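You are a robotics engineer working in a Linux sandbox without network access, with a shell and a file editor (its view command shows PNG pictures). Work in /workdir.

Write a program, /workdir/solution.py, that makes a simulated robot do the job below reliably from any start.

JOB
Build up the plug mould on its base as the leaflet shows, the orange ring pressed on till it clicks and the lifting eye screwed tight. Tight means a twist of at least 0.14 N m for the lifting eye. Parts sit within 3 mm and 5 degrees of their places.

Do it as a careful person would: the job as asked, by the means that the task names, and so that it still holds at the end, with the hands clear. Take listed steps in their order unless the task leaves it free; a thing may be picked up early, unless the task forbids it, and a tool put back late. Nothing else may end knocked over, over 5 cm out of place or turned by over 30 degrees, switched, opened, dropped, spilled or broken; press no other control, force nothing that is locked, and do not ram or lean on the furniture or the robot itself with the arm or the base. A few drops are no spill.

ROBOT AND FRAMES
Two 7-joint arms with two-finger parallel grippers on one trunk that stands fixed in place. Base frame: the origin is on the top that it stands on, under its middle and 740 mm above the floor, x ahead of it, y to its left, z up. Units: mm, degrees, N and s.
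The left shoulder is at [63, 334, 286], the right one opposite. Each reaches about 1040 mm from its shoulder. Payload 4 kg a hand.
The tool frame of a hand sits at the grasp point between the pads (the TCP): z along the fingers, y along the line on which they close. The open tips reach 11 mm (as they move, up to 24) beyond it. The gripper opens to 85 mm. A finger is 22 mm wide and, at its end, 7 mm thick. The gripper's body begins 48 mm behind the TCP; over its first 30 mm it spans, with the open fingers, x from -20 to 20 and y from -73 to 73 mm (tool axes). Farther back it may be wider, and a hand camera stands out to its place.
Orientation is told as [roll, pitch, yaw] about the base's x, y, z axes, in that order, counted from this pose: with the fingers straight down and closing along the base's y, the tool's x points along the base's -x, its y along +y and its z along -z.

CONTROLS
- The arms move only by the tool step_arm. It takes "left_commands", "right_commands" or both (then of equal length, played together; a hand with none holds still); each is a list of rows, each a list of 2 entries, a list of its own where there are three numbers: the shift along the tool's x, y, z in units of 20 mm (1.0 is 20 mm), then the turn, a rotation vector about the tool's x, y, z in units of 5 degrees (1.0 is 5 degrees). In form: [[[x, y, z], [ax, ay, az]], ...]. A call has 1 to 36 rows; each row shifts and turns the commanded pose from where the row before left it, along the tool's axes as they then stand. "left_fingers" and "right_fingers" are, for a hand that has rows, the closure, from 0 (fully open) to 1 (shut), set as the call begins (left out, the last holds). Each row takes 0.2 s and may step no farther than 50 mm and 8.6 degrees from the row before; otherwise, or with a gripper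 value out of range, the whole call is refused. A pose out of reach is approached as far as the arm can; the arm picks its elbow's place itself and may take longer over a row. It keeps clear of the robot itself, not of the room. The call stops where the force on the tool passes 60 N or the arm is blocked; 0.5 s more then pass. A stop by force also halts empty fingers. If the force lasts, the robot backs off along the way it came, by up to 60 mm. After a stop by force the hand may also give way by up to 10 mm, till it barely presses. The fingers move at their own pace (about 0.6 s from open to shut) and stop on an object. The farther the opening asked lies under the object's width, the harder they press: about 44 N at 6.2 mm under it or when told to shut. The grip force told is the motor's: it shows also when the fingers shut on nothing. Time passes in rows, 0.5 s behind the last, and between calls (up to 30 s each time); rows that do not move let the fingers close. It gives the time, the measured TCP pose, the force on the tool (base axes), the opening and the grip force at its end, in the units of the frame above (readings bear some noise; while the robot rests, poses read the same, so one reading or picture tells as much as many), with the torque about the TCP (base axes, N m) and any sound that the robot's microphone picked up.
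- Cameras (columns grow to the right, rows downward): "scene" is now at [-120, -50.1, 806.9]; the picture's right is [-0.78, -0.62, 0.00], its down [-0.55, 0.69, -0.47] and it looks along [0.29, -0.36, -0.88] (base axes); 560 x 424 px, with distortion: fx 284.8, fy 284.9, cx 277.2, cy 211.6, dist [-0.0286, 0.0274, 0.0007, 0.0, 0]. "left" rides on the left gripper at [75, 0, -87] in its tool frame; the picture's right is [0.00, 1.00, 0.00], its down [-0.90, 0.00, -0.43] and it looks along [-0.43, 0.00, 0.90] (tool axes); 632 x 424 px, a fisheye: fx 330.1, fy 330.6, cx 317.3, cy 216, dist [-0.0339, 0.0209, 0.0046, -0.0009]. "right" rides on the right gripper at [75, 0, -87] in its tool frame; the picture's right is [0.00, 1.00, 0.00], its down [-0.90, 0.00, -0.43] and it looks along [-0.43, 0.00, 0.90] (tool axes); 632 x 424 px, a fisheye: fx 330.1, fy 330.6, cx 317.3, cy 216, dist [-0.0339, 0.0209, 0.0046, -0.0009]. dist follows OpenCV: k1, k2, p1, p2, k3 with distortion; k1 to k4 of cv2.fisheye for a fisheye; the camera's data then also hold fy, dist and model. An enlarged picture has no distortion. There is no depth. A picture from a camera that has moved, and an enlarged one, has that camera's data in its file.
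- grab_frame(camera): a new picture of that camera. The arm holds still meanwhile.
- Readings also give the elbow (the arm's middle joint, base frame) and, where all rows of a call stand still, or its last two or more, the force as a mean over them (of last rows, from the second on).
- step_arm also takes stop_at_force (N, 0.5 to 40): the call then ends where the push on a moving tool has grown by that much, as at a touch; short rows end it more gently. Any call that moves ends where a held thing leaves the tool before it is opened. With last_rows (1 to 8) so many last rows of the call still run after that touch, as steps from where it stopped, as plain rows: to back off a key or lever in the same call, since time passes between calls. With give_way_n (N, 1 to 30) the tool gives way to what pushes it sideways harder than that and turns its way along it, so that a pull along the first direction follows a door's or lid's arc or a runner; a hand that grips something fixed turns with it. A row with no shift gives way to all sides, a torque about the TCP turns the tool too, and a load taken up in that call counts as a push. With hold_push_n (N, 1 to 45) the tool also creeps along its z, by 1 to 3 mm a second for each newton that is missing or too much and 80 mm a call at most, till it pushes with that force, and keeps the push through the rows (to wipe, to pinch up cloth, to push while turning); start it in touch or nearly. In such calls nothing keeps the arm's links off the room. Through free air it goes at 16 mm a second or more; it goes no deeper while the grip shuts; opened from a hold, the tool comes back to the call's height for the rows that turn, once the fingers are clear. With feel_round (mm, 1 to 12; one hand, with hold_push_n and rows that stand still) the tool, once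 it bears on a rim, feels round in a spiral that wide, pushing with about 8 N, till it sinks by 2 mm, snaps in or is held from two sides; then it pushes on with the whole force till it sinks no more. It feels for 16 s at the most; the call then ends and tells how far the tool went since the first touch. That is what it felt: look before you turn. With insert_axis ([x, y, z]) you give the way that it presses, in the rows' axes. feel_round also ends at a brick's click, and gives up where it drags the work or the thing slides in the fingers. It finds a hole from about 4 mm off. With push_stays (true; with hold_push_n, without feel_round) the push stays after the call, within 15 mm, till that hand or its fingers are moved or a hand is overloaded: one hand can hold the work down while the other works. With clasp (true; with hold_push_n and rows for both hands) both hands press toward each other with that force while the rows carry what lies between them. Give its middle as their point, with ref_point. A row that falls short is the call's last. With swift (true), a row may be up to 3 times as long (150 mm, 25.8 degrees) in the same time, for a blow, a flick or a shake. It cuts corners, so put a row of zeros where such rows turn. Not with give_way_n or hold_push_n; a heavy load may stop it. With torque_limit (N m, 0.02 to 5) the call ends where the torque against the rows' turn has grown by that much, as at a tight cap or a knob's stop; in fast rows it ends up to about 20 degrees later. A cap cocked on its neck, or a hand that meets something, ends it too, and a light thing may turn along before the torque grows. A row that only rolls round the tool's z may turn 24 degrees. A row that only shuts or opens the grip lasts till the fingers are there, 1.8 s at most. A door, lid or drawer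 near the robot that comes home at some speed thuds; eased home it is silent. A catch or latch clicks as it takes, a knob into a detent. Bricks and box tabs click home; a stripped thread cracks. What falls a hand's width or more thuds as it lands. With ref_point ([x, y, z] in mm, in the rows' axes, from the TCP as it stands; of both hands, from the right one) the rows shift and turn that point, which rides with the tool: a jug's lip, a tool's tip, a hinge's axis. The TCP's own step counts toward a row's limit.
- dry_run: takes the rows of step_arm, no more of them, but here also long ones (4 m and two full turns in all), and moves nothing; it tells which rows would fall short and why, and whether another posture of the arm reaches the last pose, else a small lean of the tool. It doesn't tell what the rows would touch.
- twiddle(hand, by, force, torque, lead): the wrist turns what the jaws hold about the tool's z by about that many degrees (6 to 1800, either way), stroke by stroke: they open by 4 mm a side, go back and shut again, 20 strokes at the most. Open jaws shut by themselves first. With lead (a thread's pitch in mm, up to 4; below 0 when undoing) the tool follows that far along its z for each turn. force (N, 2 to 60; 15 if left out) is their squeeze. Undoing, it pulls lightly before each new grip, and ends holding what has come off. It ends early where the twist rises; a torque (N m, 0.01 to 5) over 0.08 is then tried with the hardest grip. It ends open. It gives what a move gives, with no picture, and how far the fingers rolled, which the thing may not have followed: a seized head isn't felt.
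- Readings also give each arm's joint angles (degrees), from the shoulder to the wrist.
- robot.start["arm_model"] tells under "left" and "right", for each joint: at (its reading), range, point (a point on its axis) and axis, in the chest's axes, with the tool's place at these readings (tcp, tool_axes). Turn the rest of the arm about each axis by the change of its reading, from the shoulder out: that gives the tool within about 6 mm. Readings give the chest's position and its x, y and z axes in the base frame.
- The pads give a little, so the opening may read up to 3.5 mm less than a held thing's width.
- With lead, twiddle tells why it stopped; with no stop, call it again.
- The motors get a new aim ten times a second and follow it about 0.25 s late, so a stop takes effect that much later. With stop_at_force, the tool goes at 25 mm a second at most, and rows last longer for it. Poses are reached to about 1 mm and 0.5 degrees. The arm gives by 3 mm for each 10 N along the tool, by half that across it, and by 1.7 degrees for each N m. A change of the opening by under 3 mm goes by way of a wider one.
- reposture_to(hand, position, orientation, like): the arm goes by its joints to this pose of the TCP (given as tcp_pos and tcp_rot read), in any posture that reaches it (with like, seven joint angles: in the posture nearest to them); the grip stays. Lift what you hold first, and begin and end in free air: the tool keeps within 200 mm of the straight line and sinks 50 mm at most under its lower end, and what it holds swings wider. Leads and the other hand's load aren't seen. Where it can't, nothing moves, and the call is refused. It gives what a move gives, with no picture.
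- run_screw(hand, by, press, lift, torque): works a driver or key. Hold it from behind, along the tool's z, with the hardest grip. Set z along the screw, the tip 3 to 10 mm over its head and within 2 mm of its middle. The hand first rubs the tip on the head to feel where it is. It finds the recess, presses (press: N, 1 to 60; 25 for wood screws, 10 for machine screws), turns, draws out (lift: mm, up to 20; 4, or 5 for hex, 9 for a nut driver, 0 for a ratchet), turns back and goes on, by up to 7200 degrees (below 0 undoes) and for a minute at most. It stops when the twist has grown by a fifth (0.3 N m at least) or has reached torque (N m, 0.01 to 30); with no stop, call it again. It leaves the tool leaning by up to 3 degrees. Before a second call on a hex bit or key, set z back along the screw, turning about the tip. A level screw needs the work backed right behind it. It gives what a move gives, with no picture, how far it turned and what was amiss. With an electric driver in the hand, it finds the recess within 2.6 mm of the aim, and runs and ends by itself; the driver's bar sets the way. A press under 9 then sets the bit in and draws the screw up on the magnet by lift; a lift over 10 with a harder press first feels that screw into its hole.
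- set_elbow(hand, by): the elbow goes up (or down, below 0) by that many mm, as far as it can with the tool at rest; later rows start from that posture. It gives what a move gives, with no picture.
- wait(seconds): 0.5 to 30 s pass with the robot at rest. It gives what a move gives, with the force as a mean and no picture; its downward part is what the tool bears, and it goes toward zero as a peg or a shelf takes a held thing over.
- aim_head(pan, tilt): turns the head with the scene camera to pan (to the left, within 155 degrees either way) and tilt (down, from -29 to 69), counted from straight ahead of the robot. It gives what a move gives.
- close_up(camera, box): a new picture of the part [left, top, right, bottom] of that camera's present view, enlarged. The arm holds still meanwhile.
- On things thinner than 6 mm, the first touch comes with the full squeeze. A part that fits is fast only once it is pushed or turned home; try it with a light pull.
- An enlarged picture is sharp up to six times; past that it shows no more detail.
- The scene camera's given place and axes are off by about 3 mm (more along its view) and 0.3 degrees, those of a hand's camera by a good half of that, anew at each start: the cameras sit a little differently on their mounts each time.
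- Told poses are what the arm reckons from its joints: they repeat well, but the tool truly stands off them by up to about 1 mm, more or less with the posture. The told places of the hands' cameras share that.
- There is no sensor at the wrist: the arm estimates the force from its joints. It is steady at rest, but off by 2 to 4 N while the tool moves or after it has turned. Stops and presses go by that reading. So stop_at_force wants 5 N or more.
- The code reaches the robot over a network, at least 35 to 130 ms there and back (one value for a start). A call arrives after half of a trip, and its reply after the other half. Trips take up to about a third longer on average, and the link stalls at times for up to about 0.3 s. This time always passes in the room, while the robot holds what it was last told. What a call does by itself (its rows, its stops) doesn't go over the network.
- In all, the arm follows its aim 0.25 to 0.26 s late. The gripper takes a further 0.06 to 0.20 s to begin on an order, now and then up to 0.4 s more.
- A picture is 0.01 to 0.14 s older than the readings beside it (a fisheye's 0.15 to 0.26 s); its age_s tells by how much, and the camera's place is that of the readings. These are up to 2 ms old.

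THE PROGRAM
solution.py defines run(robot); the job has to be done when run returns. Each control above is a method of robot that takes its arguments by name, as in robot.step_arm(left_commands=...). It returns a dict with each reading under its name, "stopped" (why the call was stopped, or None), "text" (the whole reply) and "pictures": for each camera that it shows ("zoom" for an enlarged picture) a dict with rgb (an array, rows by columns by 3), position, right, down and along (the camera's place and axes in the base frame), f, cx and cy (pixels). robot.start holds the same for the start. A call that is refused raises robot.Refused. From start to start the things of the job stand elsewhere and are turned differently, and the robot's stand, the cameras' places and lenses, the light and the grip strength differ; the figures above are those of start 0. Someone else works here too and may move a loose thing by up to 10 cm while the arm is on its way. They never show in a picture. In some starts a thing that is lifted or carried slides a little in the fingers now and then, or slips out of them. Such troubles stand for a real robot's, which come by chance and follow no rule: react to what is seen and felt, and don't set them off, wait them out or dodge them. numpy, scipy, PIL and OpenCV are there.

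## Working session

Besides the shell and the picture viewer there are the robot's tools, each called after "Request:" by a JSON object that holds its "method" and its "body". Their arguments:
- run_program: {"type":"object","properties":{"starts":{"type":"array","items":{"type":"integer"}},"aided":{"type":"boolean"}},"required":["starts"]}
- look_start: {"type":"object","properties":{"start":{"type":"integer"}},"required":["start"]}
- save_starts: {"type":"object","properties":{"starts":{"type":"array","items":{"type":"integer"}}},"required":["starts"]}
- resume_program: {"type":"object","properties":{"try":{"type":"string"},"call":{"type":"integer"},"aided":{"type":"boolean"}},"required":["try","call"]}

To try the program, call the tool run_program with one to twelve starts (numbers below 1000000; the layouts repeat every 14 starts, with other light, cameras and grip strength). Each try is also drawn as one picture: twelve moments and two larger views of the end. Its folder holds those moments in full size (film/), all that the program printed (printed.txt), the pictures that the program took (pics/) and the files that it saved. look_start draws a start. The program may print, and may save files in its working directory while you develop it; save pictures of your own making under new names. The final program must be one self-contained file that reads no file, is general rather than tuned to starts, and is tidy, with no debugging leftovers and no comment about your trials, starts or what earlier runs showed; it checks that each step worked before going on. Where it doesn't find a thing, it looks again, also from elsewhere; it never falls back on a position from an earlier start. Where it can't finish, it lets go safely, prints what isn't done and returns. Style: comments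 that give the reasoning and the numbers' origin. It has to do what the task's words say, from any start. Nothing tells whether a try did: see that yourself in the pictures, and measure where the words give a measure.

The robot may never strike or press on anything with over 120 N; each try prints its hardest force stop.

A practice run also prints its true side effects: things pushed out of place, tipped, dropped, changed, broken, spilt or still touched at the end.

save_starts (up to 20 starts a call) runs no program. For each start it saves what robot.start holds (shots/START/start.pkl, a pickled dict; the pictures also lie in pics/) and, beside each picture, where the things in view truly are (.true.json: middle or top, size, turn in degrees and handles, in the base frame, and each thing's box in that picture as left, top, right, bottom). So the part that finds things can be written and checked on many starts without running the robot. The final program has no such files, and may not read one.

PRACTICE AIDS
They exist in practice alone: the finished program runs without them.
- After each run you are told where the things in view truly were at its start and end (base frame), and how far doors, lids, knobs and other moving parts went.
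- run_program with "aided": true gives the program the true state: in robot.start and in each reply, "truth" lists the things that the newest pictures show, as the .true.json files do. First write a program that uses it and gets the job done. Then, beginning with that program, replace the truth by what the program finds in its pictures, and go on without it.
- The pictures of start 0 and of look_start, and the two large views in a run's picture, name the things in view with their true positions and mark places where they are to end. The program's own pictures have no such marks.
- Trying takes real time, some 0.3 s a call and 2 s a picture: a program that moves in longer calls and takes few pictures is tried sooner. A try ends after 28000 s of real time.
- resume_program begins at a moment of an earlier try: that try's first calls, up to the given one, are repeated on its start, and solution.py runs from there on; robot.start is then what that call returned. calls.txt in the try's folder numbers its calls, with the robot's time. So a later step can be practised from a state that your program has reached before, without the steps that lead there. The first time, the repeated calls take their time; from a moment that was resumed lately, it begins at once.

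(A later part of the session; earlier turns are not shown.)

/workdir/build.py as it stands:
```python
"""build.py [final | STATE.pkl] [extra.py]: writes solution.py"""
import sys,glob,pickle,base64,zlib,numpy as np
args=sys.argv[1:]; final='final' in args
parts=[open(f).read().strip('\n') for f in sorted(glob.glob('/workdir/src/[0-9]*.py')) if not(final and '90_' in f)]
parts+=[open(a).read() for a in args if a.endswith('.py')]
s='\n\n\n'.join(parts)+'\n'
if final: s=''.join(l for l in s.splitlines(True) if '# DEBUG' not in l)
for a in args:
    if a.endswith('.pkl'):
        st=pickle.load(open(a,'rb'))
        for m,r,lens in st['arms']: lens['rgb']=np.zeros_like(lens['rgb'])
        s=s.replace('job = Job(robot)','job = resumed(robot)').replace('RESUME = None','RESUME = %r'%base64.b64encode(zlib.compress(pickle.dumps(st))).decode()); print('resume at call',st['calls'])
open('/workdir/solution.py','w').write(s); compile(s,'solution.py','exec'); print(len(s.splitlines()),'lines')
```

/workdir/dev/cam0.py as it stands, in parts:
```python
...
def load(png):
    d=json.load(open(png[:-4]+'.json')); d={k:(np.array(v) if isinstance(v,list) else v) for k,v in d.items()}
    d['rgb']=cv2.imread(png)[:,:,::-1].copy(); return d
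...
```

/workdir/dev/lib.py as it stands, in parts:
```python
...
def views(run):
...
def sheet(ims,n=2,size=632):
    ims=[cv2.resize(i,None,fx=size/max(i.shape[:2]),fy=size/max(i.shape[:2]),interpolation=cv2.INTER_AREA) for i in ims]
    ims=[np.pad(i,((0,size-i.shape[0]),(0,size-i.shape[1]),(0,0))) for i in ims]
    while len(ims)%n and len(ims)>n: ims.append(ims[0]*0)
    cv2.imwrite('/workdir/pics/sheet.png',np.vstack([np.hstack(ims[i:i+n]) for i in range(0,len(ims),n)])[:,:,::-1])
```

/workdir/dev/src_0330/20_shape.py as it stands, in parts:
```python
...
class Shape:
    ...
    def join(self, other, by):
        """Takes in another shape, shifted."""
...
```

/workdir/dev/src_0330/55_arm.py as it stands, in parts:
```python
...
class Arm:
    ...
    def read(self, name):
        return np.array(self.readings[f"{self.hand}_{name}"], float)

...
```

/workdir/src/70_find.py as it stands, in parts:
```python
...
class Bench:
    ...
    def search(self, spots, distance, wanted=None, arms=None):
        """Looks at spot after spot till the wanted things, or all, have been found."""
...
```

Request:
{"method": "run_program", "body": {"starts": [0,3,4,6,8,9,10,13], "aided": true}}

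```text
start 0: the program ran to its end; ended at 427 s after 242 calls; force stops 0; side effects: mould ring on the floor; picture: runs/027_start0/film.png
truly, at the start (base frame, mm): ejector plate middle [338.0, -541.0, 32.0], turned 55.0 degrees; core plate middle [211.0, -620.0, 9.0], turned 102.0 degrees; cavity plate middle [68.0, -572.0, 11.0], turned 111.0 degrees; return spring middle [100.0, -242.0, 29.0], turned 99.0 degrees; spacer block middle [371.0, -227.0, 17.0], turned 97.0 degrees; core insert middle [224.0, -222.0, 11.0], turned 118.0 degrees; guide pillar middle [159.0, -233.0, 21.0], turned 99.0 degrees; return spring middle [91.0, -183.0, 29.0], turned 99.0 degrees; spacer block middle [334.0, -173.0, 17.0], turned 113.0 degrees; core insert middle [371.0, -280.0, 11.0], turned 109.0 degrees; guide pillar middle [150.0, -174.0, 21.0], turned 99.0 degrees; sprue bush middle [141.0, -114.0, 21.0], turned 99.0 degrees; locating ring middle [260.0, -115.0, 6.0], turned -97.0 degrees; lifting eye middle [81.0, -124.0, 33.0], turned 99.0 degrees; spare coil middle [297.0, 49.0, 14.0], turned 98.0 degrees; brown kit box left front ear middle [329.0, 167.0, 2.0], turned to -0.0 degrees (shut 90.0, open 0.0)
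truly, at the end (base frame, mm): ejector plate middle [337.0, -543.0, 32.0], turned 55.0 degrees; core plate middle [250.0, -539.0, 40.0], turned 96.0 degrees; cavity plate middle [68.0, -572.0, 11.0], turned 111.0 degrees; return spring middle [112.0, -246.0, 29.0], turned 102.0 degrees; spacer block middle [346.0, -308.0, 12.0], turned 2.0 degrees; core insert middle [240.0, -274.0, 11.0], turned 117.0 degrees; guide pillar middle [165.0, -246.0, 35.0], turned 106.0 degrees; return spring middle [151.0, -213.0, 25.0], turned 60.0 degrees; spacer block middle [334.0, -173.0, 17.0], turned 113.0 degrees; core insert middle [434.0, -388.0, 10.0], turned 124.0 degrees; guide pillar middle [231.0, -252.0, 6.0], turned 100.0 degrees; sprue bush middle [174.0, -221.0, 35.0], turned 119.0 degrees; lifting eye middle [144.0, -51.0, 8.0], turned -63.0 degrees; filter bowl middle [202.0, -840.0, 88.0], turned 90.0 degrees; baffle nut middle [202.0, -840.0, 87.0], turned 90.0 degrees; new element middle [202.0, -840.0, 61.0], turned -90.0 degrees
truly, parts that move: brown kit box left front ear turns from 90 (shut) to 0 (open) degrees: -0 at the start, -0 to -0 on the way, -0 at the end; brown kit box inner wall turns from 90 (shut) to 0 (open) degrees: 0 at the start, 0 to 0 on the way, 0 at the end; brown kit box wall top turns from 90 (shut) to 0 (open) degrees: -0 at the start, -0 to -0 on the way, -0 at the end

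start 3: the program ran to its end; ended at 424 s after 257 calls; force stops 0; side effects: none; picture: runs/027_start3/film.png
truly, at the start (base frame, mm): ejector plate middle [421.0, -574.0, 32.0], turned 101.0 degrees; core plate middle [320.0, -594.0, 9.0], turned 97.0 degrees; cavity plate middle [136.0, -568.0, 11.0], turned 124.0 degrees; return spring middle [179.0, -219.0, 29.0], turned 115.0 degrees; spacer block middle [369.0, -255.0, 17.0], turned 100.0 degrees; core insert middle [300.0, -172.0, 11.0], turned 90.0 degrees; guide pillar middle [233.0, -194.0, 21.0], turned 115.0 degrees; return spring middle [154.0, -165.0, 29.0], turned 115.0 degrees; spacer block middle [373.0, -196.0, 17.0], turned 76.0 degrees; core insert middle [323.0, -106.0, 11.0], turned 86.0 degrees; guide pillar middle [208.0, -140.0, 21.0], turned 115.0 degrees; sprue bush middle [183.0, -85.0, 21.0], turned 115.0 degrees; locating ring middle [429.0, -115.0, 6.0], turned -66.0 degrees; lifting eye middle [129.0, -110.0, 33.0], turned 115.0 degrees; filter bowl middle [252.0, -790.0, 88.0], turned 90.0 degrees; baffle nut middle [252.0, -790.0, 87.0], turned 90.0 degrees
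truly, at the end (base frame, mm): ejector plate middle [421.0, -574.0, 32.0], turned 101.0 degrees; core plate middle [351.0, -403.0, 9.0], turned 95.0 degrees; cavity plate middle [201.0, -480.0, 11.0], turned 112.0 degrees; return spring middle [240.0, -340.0, 27.0], turned 133.0 degrees; spacer block middle [369.0, -255.0, 17.0], turned 99.0 degrees; core insert middle [270.0, -218.0, 11.0], turned 173.0 degrees; guide pillar middle [236.0, -201.0, 35.0], turned 113.0 degrees; return spring middle [176.0, -196.0, 29.0], turned 109.0 degrees; spacer block middle [362.0, -215.0, 17.0], turned 93.0 degrees; core insert middle [279.0, -200.0, 11.0], turned 122.0 degrees; guide pillar middle [252.0, -234.0, 6.0], turned -4.0 degrees; sprue bush middle [340.0, -108.0, 17.0], turned 116.0 degrees; locating ring middle [408.0, -328.0, 6.0], turned 178.0 degrees; lifting eye middle [158.0, -151.0, 44.0], turned 124.0 degrees; brown kit box inner wall middle [426.0, 320.0, 2.0], turned to 0.0 degrees (shut 90.0, open 0.0); brown kit box wall top middle [401.0, 320.0, 2.0], turned to -0.0 degrees (shut 90.0, open 0.0)
truly, parts that move: brown kit box inner wall turns from 90 (shut) to 0 (open) degrees: 0 at the start, 0 to 0 on the way, 0 at the end; brown kit box wall top turns from 90 (shut) to 0 (open) degrees: -0 at the start, -0 to -0 on the way, -0 at the end

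start 4: the program ran to its end; ended at 425 s after 221 calls; force stops 0; side effects: none; picture: runs/027_start4/film.png
truly, at the start (base frame, mm): ejector plate middle [345.0, -599.0, 32.0], turned 95.0 degrees; core plate middle [235.0, -644.0, 9.0], turned 92.0 degrees; cavity plate middle [51.0, -572.0, 11.0], turned 79.0 degrees; return spring middle [117.0, -233.0, 29.0], turned 97.0 degrees; spacer block middle [390.0, -293.0, 17.0], turned 61.0 degrees; core insert middle [323.0, -305.0, 11.0], turned 79.0 degrees; guide pillar middle [177.0, -226.0, 21.0], turned 97.0 degrees; return spring middle [110.0, -173.0, 29.0], turned 97.0 degrees; spacer block middle [324.0, -183.0, 17.0], turned 90.0 degrees; core insert middle [239.0, -195.0, 11.0], turned 81.0 degrees; guide pillar middle [170.0, -166.0, 21.0], turned 97.0 degrees; sprue bush middle [163.0, -107.0, 21.0], turned 97.0 degrees; locating ring middle [328.0, -119.0, 6.0], turned -69.0 degrees; lifting eye middle [104.0, -114.0, 33.0], turned 97.0 degrees; spare coil middle [297.0, 49.0, 14.0], turned 98.0 degrees; brown kit box left front ear middle [329.0, 167.0, 2.0], turned to -0.0 degrees (shut 90.0, open 0.0)
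truly, at the end (base frame, mm): ejector plate middle [346.0, -599.0, 32.0], turned 94.0 degrees; core plate middle [387.0, -481.0, 9.0], turned 101.0 degrees; cavity plate middle [51.0, -572.0, 11.0], turned 79.0 degrees; return spring middle [190.0, -380.0, 27.0], turned 115.0 degrees; spacer block middle [295.0, -329.0, 17.0], turned 150.0 degrees; core insert middle [323.0, -298.0, 11.0], turned 76.0 degrees; guide pillar middle [210.0, -451.0, 22.0], turned 116.0 degrees; return spring middle [135.0, -210.0, 25.0], turned 94.0 degrees; spacer block middle [324.0, -183.0, 17.0], turned 90.0 degrees; core insert middle [261.0, -327.0, 27.0], turned 94.0 degrees; guide pillar middle [188.0, -248.0, 35.0], turned 160.0 degrees; sprue bush middle [177.0, -174.0, 35.0], turned 43.0 degrees; locating ring middle [326.0, -131.0, 6.0], turned -63.0 degrees; lifting eye middle [62.0, -171.0, 8.0], turned 107.0 degrees; brown kit box inner wall middle [376.0, 270.0, 2.0], turned to 0.0 degrees (shut 90.0, open 0.0); brown kit box wall top middle [351.0, 270.0, 2.0], turned to -0.0 degrees (shut 90.0, open 0.0)
truly, parts that move: brown kit box left front ear turns from 90 (shut) to 0 (open) degrees: -0 at the start, -0 to -0 on the way, -0 at the end; brown kit box inner wall turns from 90 (shut) to 0 (open) degrees: 0 at the start, 0 to 0 on the way, 0 at the end; brown kit box wall top turns from 90 (shut) to 0 (open) degrees: -0 at the start, -0 to -0 on the way, -0 at the end

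start 6: the program ran to its end; ended at 411 s after 259 calls; force stops 0; side effects: none; picture: runs/027_start6/film.png
truly, at the start (base frame, mm): ejector plate middle [742.0, -332.0, 32.0], turned 132.0 degrees; core plate middle [695.0, -543.0, 9.0], turned 108.0 degrees; cavity plate middle [570.0, -631.0, 11.0], turned 153.0 degrees; return spring middle [316.0, -439.0, 29.0], turned 124.0 degrees; spacer block middle [489.0, -213.0, 17.0], turned 111.0 degrees; core insert middle [356.0, -260.0, 11.0], turned 131.0 degrees; guide pillar middle [365.0, -405.0, 21.0], turned 124.0 degrees; return spring middle [282.0, -389.0, 29.0], turned 124.0 degrees; spacer block middle [439.0, -104.0, 17.0], turned 134.0 degrees; core insert middle [354.0, -184.0, 11.0], turned 144.0 degrees; guide pillar middle [331.0, -355.0, 21.0], turned 124.0 degrees; sprue bush middle [298.0, -306.0, 21.0], turned 124.0 degrees; locating ring middle [287.0, -69.0, 6.0], turned -31.0 degrees; lifting eye middle [248.0, -340.0, 33.0], turned 124.0 degrees; spare coil middle [246.0, 33.0, 14.0], turned 143.0 degrees; leaflet middle [225.0, -590.0, 133.0], turned 137.0 degrees
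truly, at the end (base frame, mm): ejector plate middle [608.0, -306.0, 32.0], turned 134.0 degrees; core plate middle [695.0, -543.0, 9.0], turned 108.0 degrees; cavity plate middle [521.0, -519.0, 18.0], turned 148.0 degrees; return spring middle [370.0, -423.0, 29.0], turned 148.0 degrees; spacer block middle [489.0, -213.0, 17.0], turned 111.0 degrees; core insert middle [376.0, -274.0, 11.0], turned 102.0 degrees; guide pillar middle [455.0, -480.0, 6.0], turned 77.0 degrees; return spring middle [520.0, -444.0, 7.0], turned 10.0 degrees; spacer block middle [487.0, -221.0, 51.0], turned 134.0 degrees; core insert middle [400.0, -305.0, 10.0], turned 124.0 degrees; guide pillar middle [447.0, -459.0, 6.0], turned 70.0 degrees; sprue bush middle [318.0, -310.0, 35.0], turned 138.0 degrees; locating ring middle [365.0, -137.0, 6.0], turned -95.0 degrees; lifting eye middle [431.0, -328.0, 18.0], turned -65.0 degrees; pin holder middle [307.0, -372.0, 14.0], turned 124.0 degrees; filter bowl middle [808.0, -663.0, 88.0], turned 135.0 degrees

start 8: the program ran to its end; ended at 465 s after 247 calls; force stops 0; side effects: none; picture: runs/027_start8/film.png
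truly, at the start (base frame, mm): ejector plate middle [357.0, -478.0, 32.0], turned 95.0 degrees; core plate middle [249.0, -573.0, 9.0], turned 110.0 degrees; cavity plate middle [117.0, -478.0, 11.0], turned 75.0 degrees; return spring middle [77.0, -223.0, 29.0], turned 80.0 degrees; spacer block middle [355.0, -235.0, 17.0], turned 107.0 degrees; core insert middle [285.0, -132.0, 11.0], turned 88.0 degrees; guide pillar middle [136.0, -233.0, 21.0], turned 80.0 degrees; return spring middle [87.0, -164.0, 29.0], turned 80.0 degrees; spacer block middle [353.0, -33.0, 17.0], turned 109.0 degrees; core insert middle [289.0, -80.0, 11.0], turned 54.0 degrees; guide pillar middle [146.0, -174.0, 21.0], turned 80.0 degrees; sprue bush middle [157.0, -115.0, 21.0], turned 80.0 degrees; locating ring middle [162.0, -24.0, 6.0], turned -86.0 degrees; lifting eye middle [98.0, -105.0, 33.0], turned 80.0 degrees; filter bowl middle [202.0, -740.0, 88.0], turned 90.0 degrees; baffle nut middle [202.0, -740.0, 87.0], turned 90.0 degrees
truly, at the end (base frame, mm): ejector plate middle [369.0, -335.0, 15.0], turned 96.0 degrees; core plate middle [276.0, -503.0, 9.0], turned 105.0 degrees; cavity plate middle [117.0, -478.0, 11.0], turned 75.0 degrees; return spring middle [360.0, -349.0, 7.0], turned 61.0 degrees; spacer block middle [248.0, -341.0, 33.0], turned 93.0 degrees; core insert middle [435.0, -232.0, 10.0], turned -19.0 degrees; guide pillar middle [171.0, -257.0, 6.0], turned 5.0 degrees; return spring middle [87.0, -192.0, 29.0], turned 69.0 degrees; spacer block middle [353.0, -33.0, 17.0], turned 109.0 degrees; core insert middle [256.0, -163.0, 11.0], turned 147.0 degrees; guide pillar middle [162.0, -190.0, 35.0], turned 88.0 degrees; sprue bush middle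 [196.0, -171.0, 17.0], turned -58.0 degrees; locating ring middle [198.0, -132.0, 6.0], turned 161.0 degrees; lifting eye middle [113.0, -182.0, 26.0], turned 70.0 degrees; brown kit box inner wall middle [376.0, 370.0, 2.0], turned to 0.0 degrees (shut 90.0, open 0.0); brown kit box wall top middle [351.0, 370.0, 2.0], turned to -0.0 degrees (shut 90.0, open 0.0)
truly, parts that move: brown kit box inner wall turns from 90 (shut) to 0 (open) degrees: 0 at the start, 0 to 0 on the way, 0 at the end; brown kit box wall top turns from 90 (shut) to 0 (open) degrees: -0 at the start, -0 to -0 on the way, -0 at the end

start 9: the program ran to its end; ended at 399 s after 225 calls; force stops 0; side effects: none; picture: runs/027_start9/film.png
truly, at the start (base frame, mm): ejector plate middle [726.0, -422.0, 32.0], turned 143.0 degrees; core plate middle [657.0, -507.0, 9.0], turned 128.0 degrees; cavity plate middle [563.0, -575.0, 11.0], turned 128.0 degrees; return spring middle [368.0, -412.0, 29.0], turned 149.0 degrees; spacer block middle [475.0, -120.0, 17.0], turned 140.0 degrees; core insert middle [422.0, -178.0, 11.0], turned 126.0 degrees; guide pillar middle [399.0, -360.0, 21.0], turned 149.0 degrees; return spring middle [317.0, -381.0, 29.0], turned 149.0 degrees; spacer block middle [547.0, -137.0, 17.0], turned 173.0 degrees; core insert middle [349.0, -168.0, 11.0], turned 100.0 degrees; guide pillar middle [347.0, -330.0, 21.0], turned 149.0 degrees; sprue bush middle [296.0, -299.0, 21.0], turned 149.0 degrees; locating ring middle [397.0, -20.0, 6.0], turned -27.0 degrees; lifting eye middle [265.0, -351.0, 33.0], turned 149.0 degrees; leaflet middle [254.0, -609.0, 133.0], turned 137.0 degrees; pin holder middle [332.0, -356.0,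 14.0], turned 149.0 degrees
truly, at the end (base frame, mm): ejector plate middle [726.0, -422.0, 32.0], turned 143.0 degrees; core plate middle [493.0, -404.0, 26.0], turned 128.0 degrees; cavity plate middle [537.0, -537.0, 11.0], turned 139.0 degrees; return spring middle [578.0, -507.0, 7.0], turned 80.0 degrees; spacer block middle [478.0, -116.0, 17.0], turned 146.0 degrees; core insert middle [434.0, -181.0, 11.0], turned 136.0 degrees; guide pillar middle [394.0, -364.0, 24.0], turned 102.0 degrees; return spring middle [317.0, -381.0, 29.0], turned 149.0 degrees; spacer block middle [549.0, -266.0, 17.0], turned 134.0 degrees; core insert middle [399.0, -244.0, 11.0], turned -7.0 degrees; guide pillar middle [444.0, -447.0, 6.0], turned 177.0 degrees; sprue bush middle [509.0, -339.0, 26.0], turned 112.0 degrees; locating ring middle [462.0, -165.0, 6.0], turned -109.0 degrees; lifting eye middle [346.0, -366.0, 26.0], turned -105.0 degrees; pin holder middle [332.0, -356.0, 14.0], turned 149.0 degrees; leaflet middle [254.0, -609.0, 133.0], turned 137.0 degrees

start 10: the program ran to its end; ended at 460 s after 274 calls; force stops 0; side effects: none; picture: runs/027_start10/film.png
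truly, at the start (base frame, mm): ejector plate middle [418.0, -489.0, 32.0], turned 90.0 degrees; core plate middle [332.0, -485.0, 9.0], turned 91.0 degrees; cavity plate middle [182.0, -373.0, 11.0], turned 95.0 degrees; return spring middle [142.0, -143.0, 29.0], turned 114.0 degrees; spacer block middle [371.0, -176.0, 17.0], turned 117.0 degrees; core insert middle [419.0, -120.0, 11.0], turned 74.0 degrees; guide pillar middle [197.0, -119.0, 21.0], turned 114.0 degrees; return spring middle [118.0, -88.0, 29.0], turned 114.0 degrees; spacer block middle [406.0, -9.0, 17.0], turned 60.0 degrees; core insert middle [299.0, -71.0, 11.0], turned 80.0 degrees; guide pillar middle [173.0, -64.0, 21.0], turned 114.0 degrees; sprue bush middle [149.0, -9.0, 21.0], turned 114.0 degrees; locating ring middle [391.0, 75.0, 6.0], turned -88.0 degrees; lifting eye middle [94.0, -33.0, 33.0], turned 114.0 degrees; filter bowl middle [252.0, -690.0, 88.0], turned 90.0 degrees; baffle nut middle [252.0, -690.0, 87.0], turned 90.0 degrees
truly, at the end (base frame, mm): ejector plate middle [422.0, -481.0, 32.0], turned 88.0 degrees; core plate middle [332.0, -485.0, 9.0], turned 91.0 degrees; cavity plate middle [152.0, -345.0, 11.0], turned 85.0 degrees; return spring middle [156.0, -162.0, 29.0], turned 105.0 degrees; spacer block middle [346.0, -212.0, 17.0], turned 113.0 degrees; core insert middle [389.0, -65.0, 11.0], turned -55.0 degrees; guide pillar middle [202.0, -136.0, 35.0], turned 130.0 degrees; return spring middle [215.0, -168.0, 7.0], turned 62.0 degrees; spacer block middle [406.0, -9.0, 17.0], turned 60.0 degrees; core insert middle [192.0, -249.0, 10.0], turned 159.0 degrees; guide pillar middle [188.0, -108.0, 35.0], turned 85.0 degrees; sprue bush middle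 [182.0, -81.0, 35.0], turned 146.0 degrees; locating ring middle [321.0, -114.0, 6.0], turned -51.0 degrees; lifting eye middle [94.0, -33.0, 33.0], turned 114.0 degrees; pin holder middle [145.0, -76.0, 14.0], turned 114.0 degrees; leaflet middle [-104.0, -276.0, 133.0], turned 91.0 degrees
truly, parts that move: brown kit box inner wall turns from 90 (shut) to 0 (open) degrees: 0 at the start, 0 to 0 on the way, 0 at the end; brown kit box left front ear turns from 90 (shut) to 0 (open) degrees: -0 at the start, -0 to -0 on the way, -0 at the end

start 13: the program ran to its end; ended at 433 s after 259 calls; force stops 0; side effects: none; picture: runs/027_start13/film.png
truly, at the start (base frame, mm): ejector plate middle [319.0, -565.0, 32.0], turned 91.0 degrees; core plate middle [191.0, -547.0, 9.0], turned 78.0 degrees; cavity plate middle [51.0, -530.0, 11.0], turned 54.0 degrees; return spring middle [69.0, -206.0, 29.0], turned 83.0 degrees; spacer block middle [330.0, -150.0, 17.0], turned 66.0 degrees; core insert middle [225.0, -122.0, 11.0], turned 70.0 degrees; guide pillar middle [129.0, -213.0, 21.0], turned 83.0 degrees; return spring middle [76.0, -146.0, 29.0], turned 83.0 degrees; spacer block middle [350.0, -8.0, 17.0], turned 75.0 degrees; core insert middle [212.0, -48.0, 11.0], turned 100.0 degrees; guide pillar middle [136.0, -153.0, 21.0], turned 83.0 degrees; sprue bush middle [143.0, -94.0, 21.0], turned 83.0 degrees; locating ring middle [129.0, 22.0, 6.0], turned -109.0 degrees; lifting eye middle [83.0, -87.0, 33.0], turned 83.0 degrees; filter bowl middle [202.0, -740.0, 88.0], turned 90.0 degrees; baffle nut middle [202.0, -740.0, 87.0], turned 90.0 degrees
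truly, at the end (base frame, mm): ejector plate middle [319.0, -565.0, 32.0], turned 91.0 degrees; core plate middle [244.0, -480.0, 9.0], turned 45.0 degrees; cavity plate middle [77.0, -556.0, 11.0], turned 101.0 degrees; return spring middle [85.0, -204.0, 29.0], turned 48.0 degrees; spacer block middle [410.0, -275.0, 12.0], turned -113.0 degrees; core insert middle [247.0, -91.0, 10.0], turned -173.0 degrees; guide pillar middle [158.0, -229.0, 6.0], turned -3.0 degrees; return spring middle [139.0, -174.0, 25.0], turned 176.0 degrees; spacer block middle [350.0, -8.0, 17.0], turned 75.0 degrees; core insert middle [215.0, -68.0, 11.0], turned 139.0 degrees; guide pillar middle [213.0, -159.0, 6.0], turned -92.0 degrees; sprue bush middle [134.0, -92.0, 26.0], turned 112.0 degrees; locating ring middle [149.0, -47.0, 6.0], turned -114.0 degrees; lifting eye middle [182.0, -176.0, 8.0], turned 65.0 degrees; filter bowl middle [202.0, -740.0, 88.0], turned 90.0 degrees; baffle nut middle [202.0, -740.0, 87.0], turned 90.0 degrees
truly, parts that move: brown kit box inner wall turns from 90 (shut) to 0 (open) degrees: 0 at the start, 0 to 0 on the way, 0 at the end; brown kit box wall top turns from 90 (shut) to 0 (open) degrees: -0 at the start, -0 to -0 on the way, -0 at the end
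```

```bash
cd /workdir
python3 - <<'EOF'
import re,collections,glob
R=collections.defaultdict(list)
for f in sorted(glob.glob('/workdir/runs/027_start*/log.txt')):
    s=f.split('start')[1].split('/')[0]
    for l in open(f):
        if 'TROUBLE' in l: print(s,l.strip()[:150])
        m=re.search(r'DROP ([a-z ]+) <(\S+) (\S+) (\S+)',l)
        if m: z=float(m[4])
        m=re.search(r'#(\d+) LANDED ([a-z ]+) \[(.*)\]',l)
        if m:
            q=re.findall(r'\[\[\S+ \S+ \S+\] (\S+) \S+ \[(\S+) \S+\] (\S+)\]',m[3])
            R[m[2]].append('h%.0f:'%z+(' '.join('t%s z%.0f d%.0f'%(a,float(b),float(c)) for a,b,c in sorted(q,key=lambda x:float(x[2]))[:1]) or 'gone'))
for k,v in R.items(): print(k,' | '.join(v))
EOF
```

```text
0 #134 TROUBLE AttributeError("'NoneType' object has no attribute 'look'")
0 #221 TROUBLE Trouble('the part has slipped out of the fingers')
4 #163 TROUBLE Trouble('no plan')
4 #201 TROUBLE Trouble('no plan')
8 #185 TROUBLE Trouble('the part has slipped out of the fingers')
9 #142 TROUBLE Trouble('the fingers did not close on the core insert')
9 #168 TROUBLE Trouble('no plan')
lifting eye h71:t101 z-7 d93 | h31:t0 z7 d1 | h83:t101 z-8 d24 | h71:t0 z18 d1 | h67:t101 z-7 d73 | h84:t131 z-9 d59 | h83:t101 z10 d41 | h70:t101 z11 d32
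guide pillar h68:t0 z18 d1 | h82:t90 z-2 d54 | h69:t0 z18 d1 | h82:t0 z18 d1 | h78:t90 z-1 d28 | h87:t90 z-1 d34 | h81:t90 z-2 d24 | h69:t0 z18 d1 | h71:t0 z18 d1 | h90:t90 z14 d11 | h79:t90 z-2 d31 | h81:t90 z-1 d137 | h67:t0 z18 d0 | h83:t90 z-1 d15 | h74:t0 z18 d1 | h81:t90 z-2 d75
return spring h68:t90 z15 d63 | h78:t0 z18 d2 | h72:t90 z-3 d25 | h78:t0 z18 d1 | h65:t0 z18 d1 | h65:t90 z15 d18 | h83:t0 z18 d0 | h87:t0 z16 d2 | h88:t0 z16 d1 | h79:t90 z15 d12 | h94:t90 z-3 d236 | h64:t0 z18 d1 | h84:t0 z18 d1 | h78:t0 z18 d97 | h78:t90 z-3 d196
spacer block h64:t90 z0 d32 | h91:t0 z0 d0 | h91:t90 z0 d131 | h81:t0 z0 d4 | h64:t0 z0 d46 | h89:t0 z34 d2 | h91:t0 z16 d0 | h89:t0 z0 d6
core insert h89:t0 z0 d0 | h91:t108 z-7 d161 | h80:t0 z0 d90 | h92:t108 z-7 d107 | h69:t0 z0 d5 | h89:t108 z-7 d93 | h79:t0 z0 d1 | h92:t180 z0 d59 | h93:t0 z16 d1 | h82:t0 z0 d0 | h92:t108 z-7 d20 | h83:t0 z0 d1 | h80:t0 z0 d0
locating ring h83:t90 z-744 d2393 | h87:t0 z0 d1 | h70:t0 z0 d1 | h99:t180 z0 d103 | h64:t0 z0 d2 | h66:t0 z0 d20 | h85:t0 z0 d21 | h69:t15 z-2 d3
sprue bush h83:t0 z18 d1 | h84:t0 z18 d2 | h64:t65 z5 d21 | h89:t180 z0 d141 | h73:t0 z18 d1 | h88:t0 z18 d1 | h89:t180 z0 d21 | h92:t76 z9 d26
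core plate h95:t24 z0 d11 | h94:t0 z0 d28 | h95:t0 z0 d18 | h95:t180 z0 d110 | h88:t0 z0 d1 | h93:t2 z14 d5
ejector plate h45:t0 z0 d10 | h91:t0 z0 d1 | h92:t115 z-22 d74
cavity plate h93:t180 z0 d69 | h165:t0 z0 d5 | h90:t0 z0 d20 | h56:t5 z0 d11 | h51:t0 z0 d4
```

```bash
cd /workdir && python3 build.py >/dev/null && cat > dev/drops.py <<'EOF'
exec(open('/workdir/dev/lib.py').read())
def cases():
    if os.path.exists('/tmp/cases.pkl'): return pickle.load(open('/tmp/cases.pkl','rb'))
    out=[]
    for s in (0,3,4,6,8,9,10,13):
        V=views('027_start%d'%s); c=None
        for (n,name),(v,Ts) in V.items():
            k,_,nm=name.partition(' ')
            if k in('wide','area','first','second'): v.rgb=v.rgb.astype(np.uint8)
            if k=='wide': c=dict(s=s,n=n,name=nm,wide=v,T0=Ts[0],known=Ts[1]); out.append(c)
            elif k in('area','second'): c[k]=v
            elif k=='first': c[k]=v; c['true']=Ts[0]
    out=[c for c in out if 'second' in c]
    pickle.dump(out,open('/tmp/cases.pkl','wb')); return out
C=cases()
EOF
cat > /tmp/a.py <<'EOF'
exec(open('/workdir/dev/drops.py').read())
print(len(C))
sel=[c for c in C if c['true']['tilt'] not in (0,90)]
ims=[]
for c in sel:
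    im=c['second'].rgb.copy(); cv2.putText(im,'%d %s t%d'%(C.index(c),c['name'],c['true']['tilt']),(5,40),0,1.3,(255,255,0),3); ims.append(im)
sheet(ims,6,300)
EOF
python3 /tmp/a.py
```

```text
89
```

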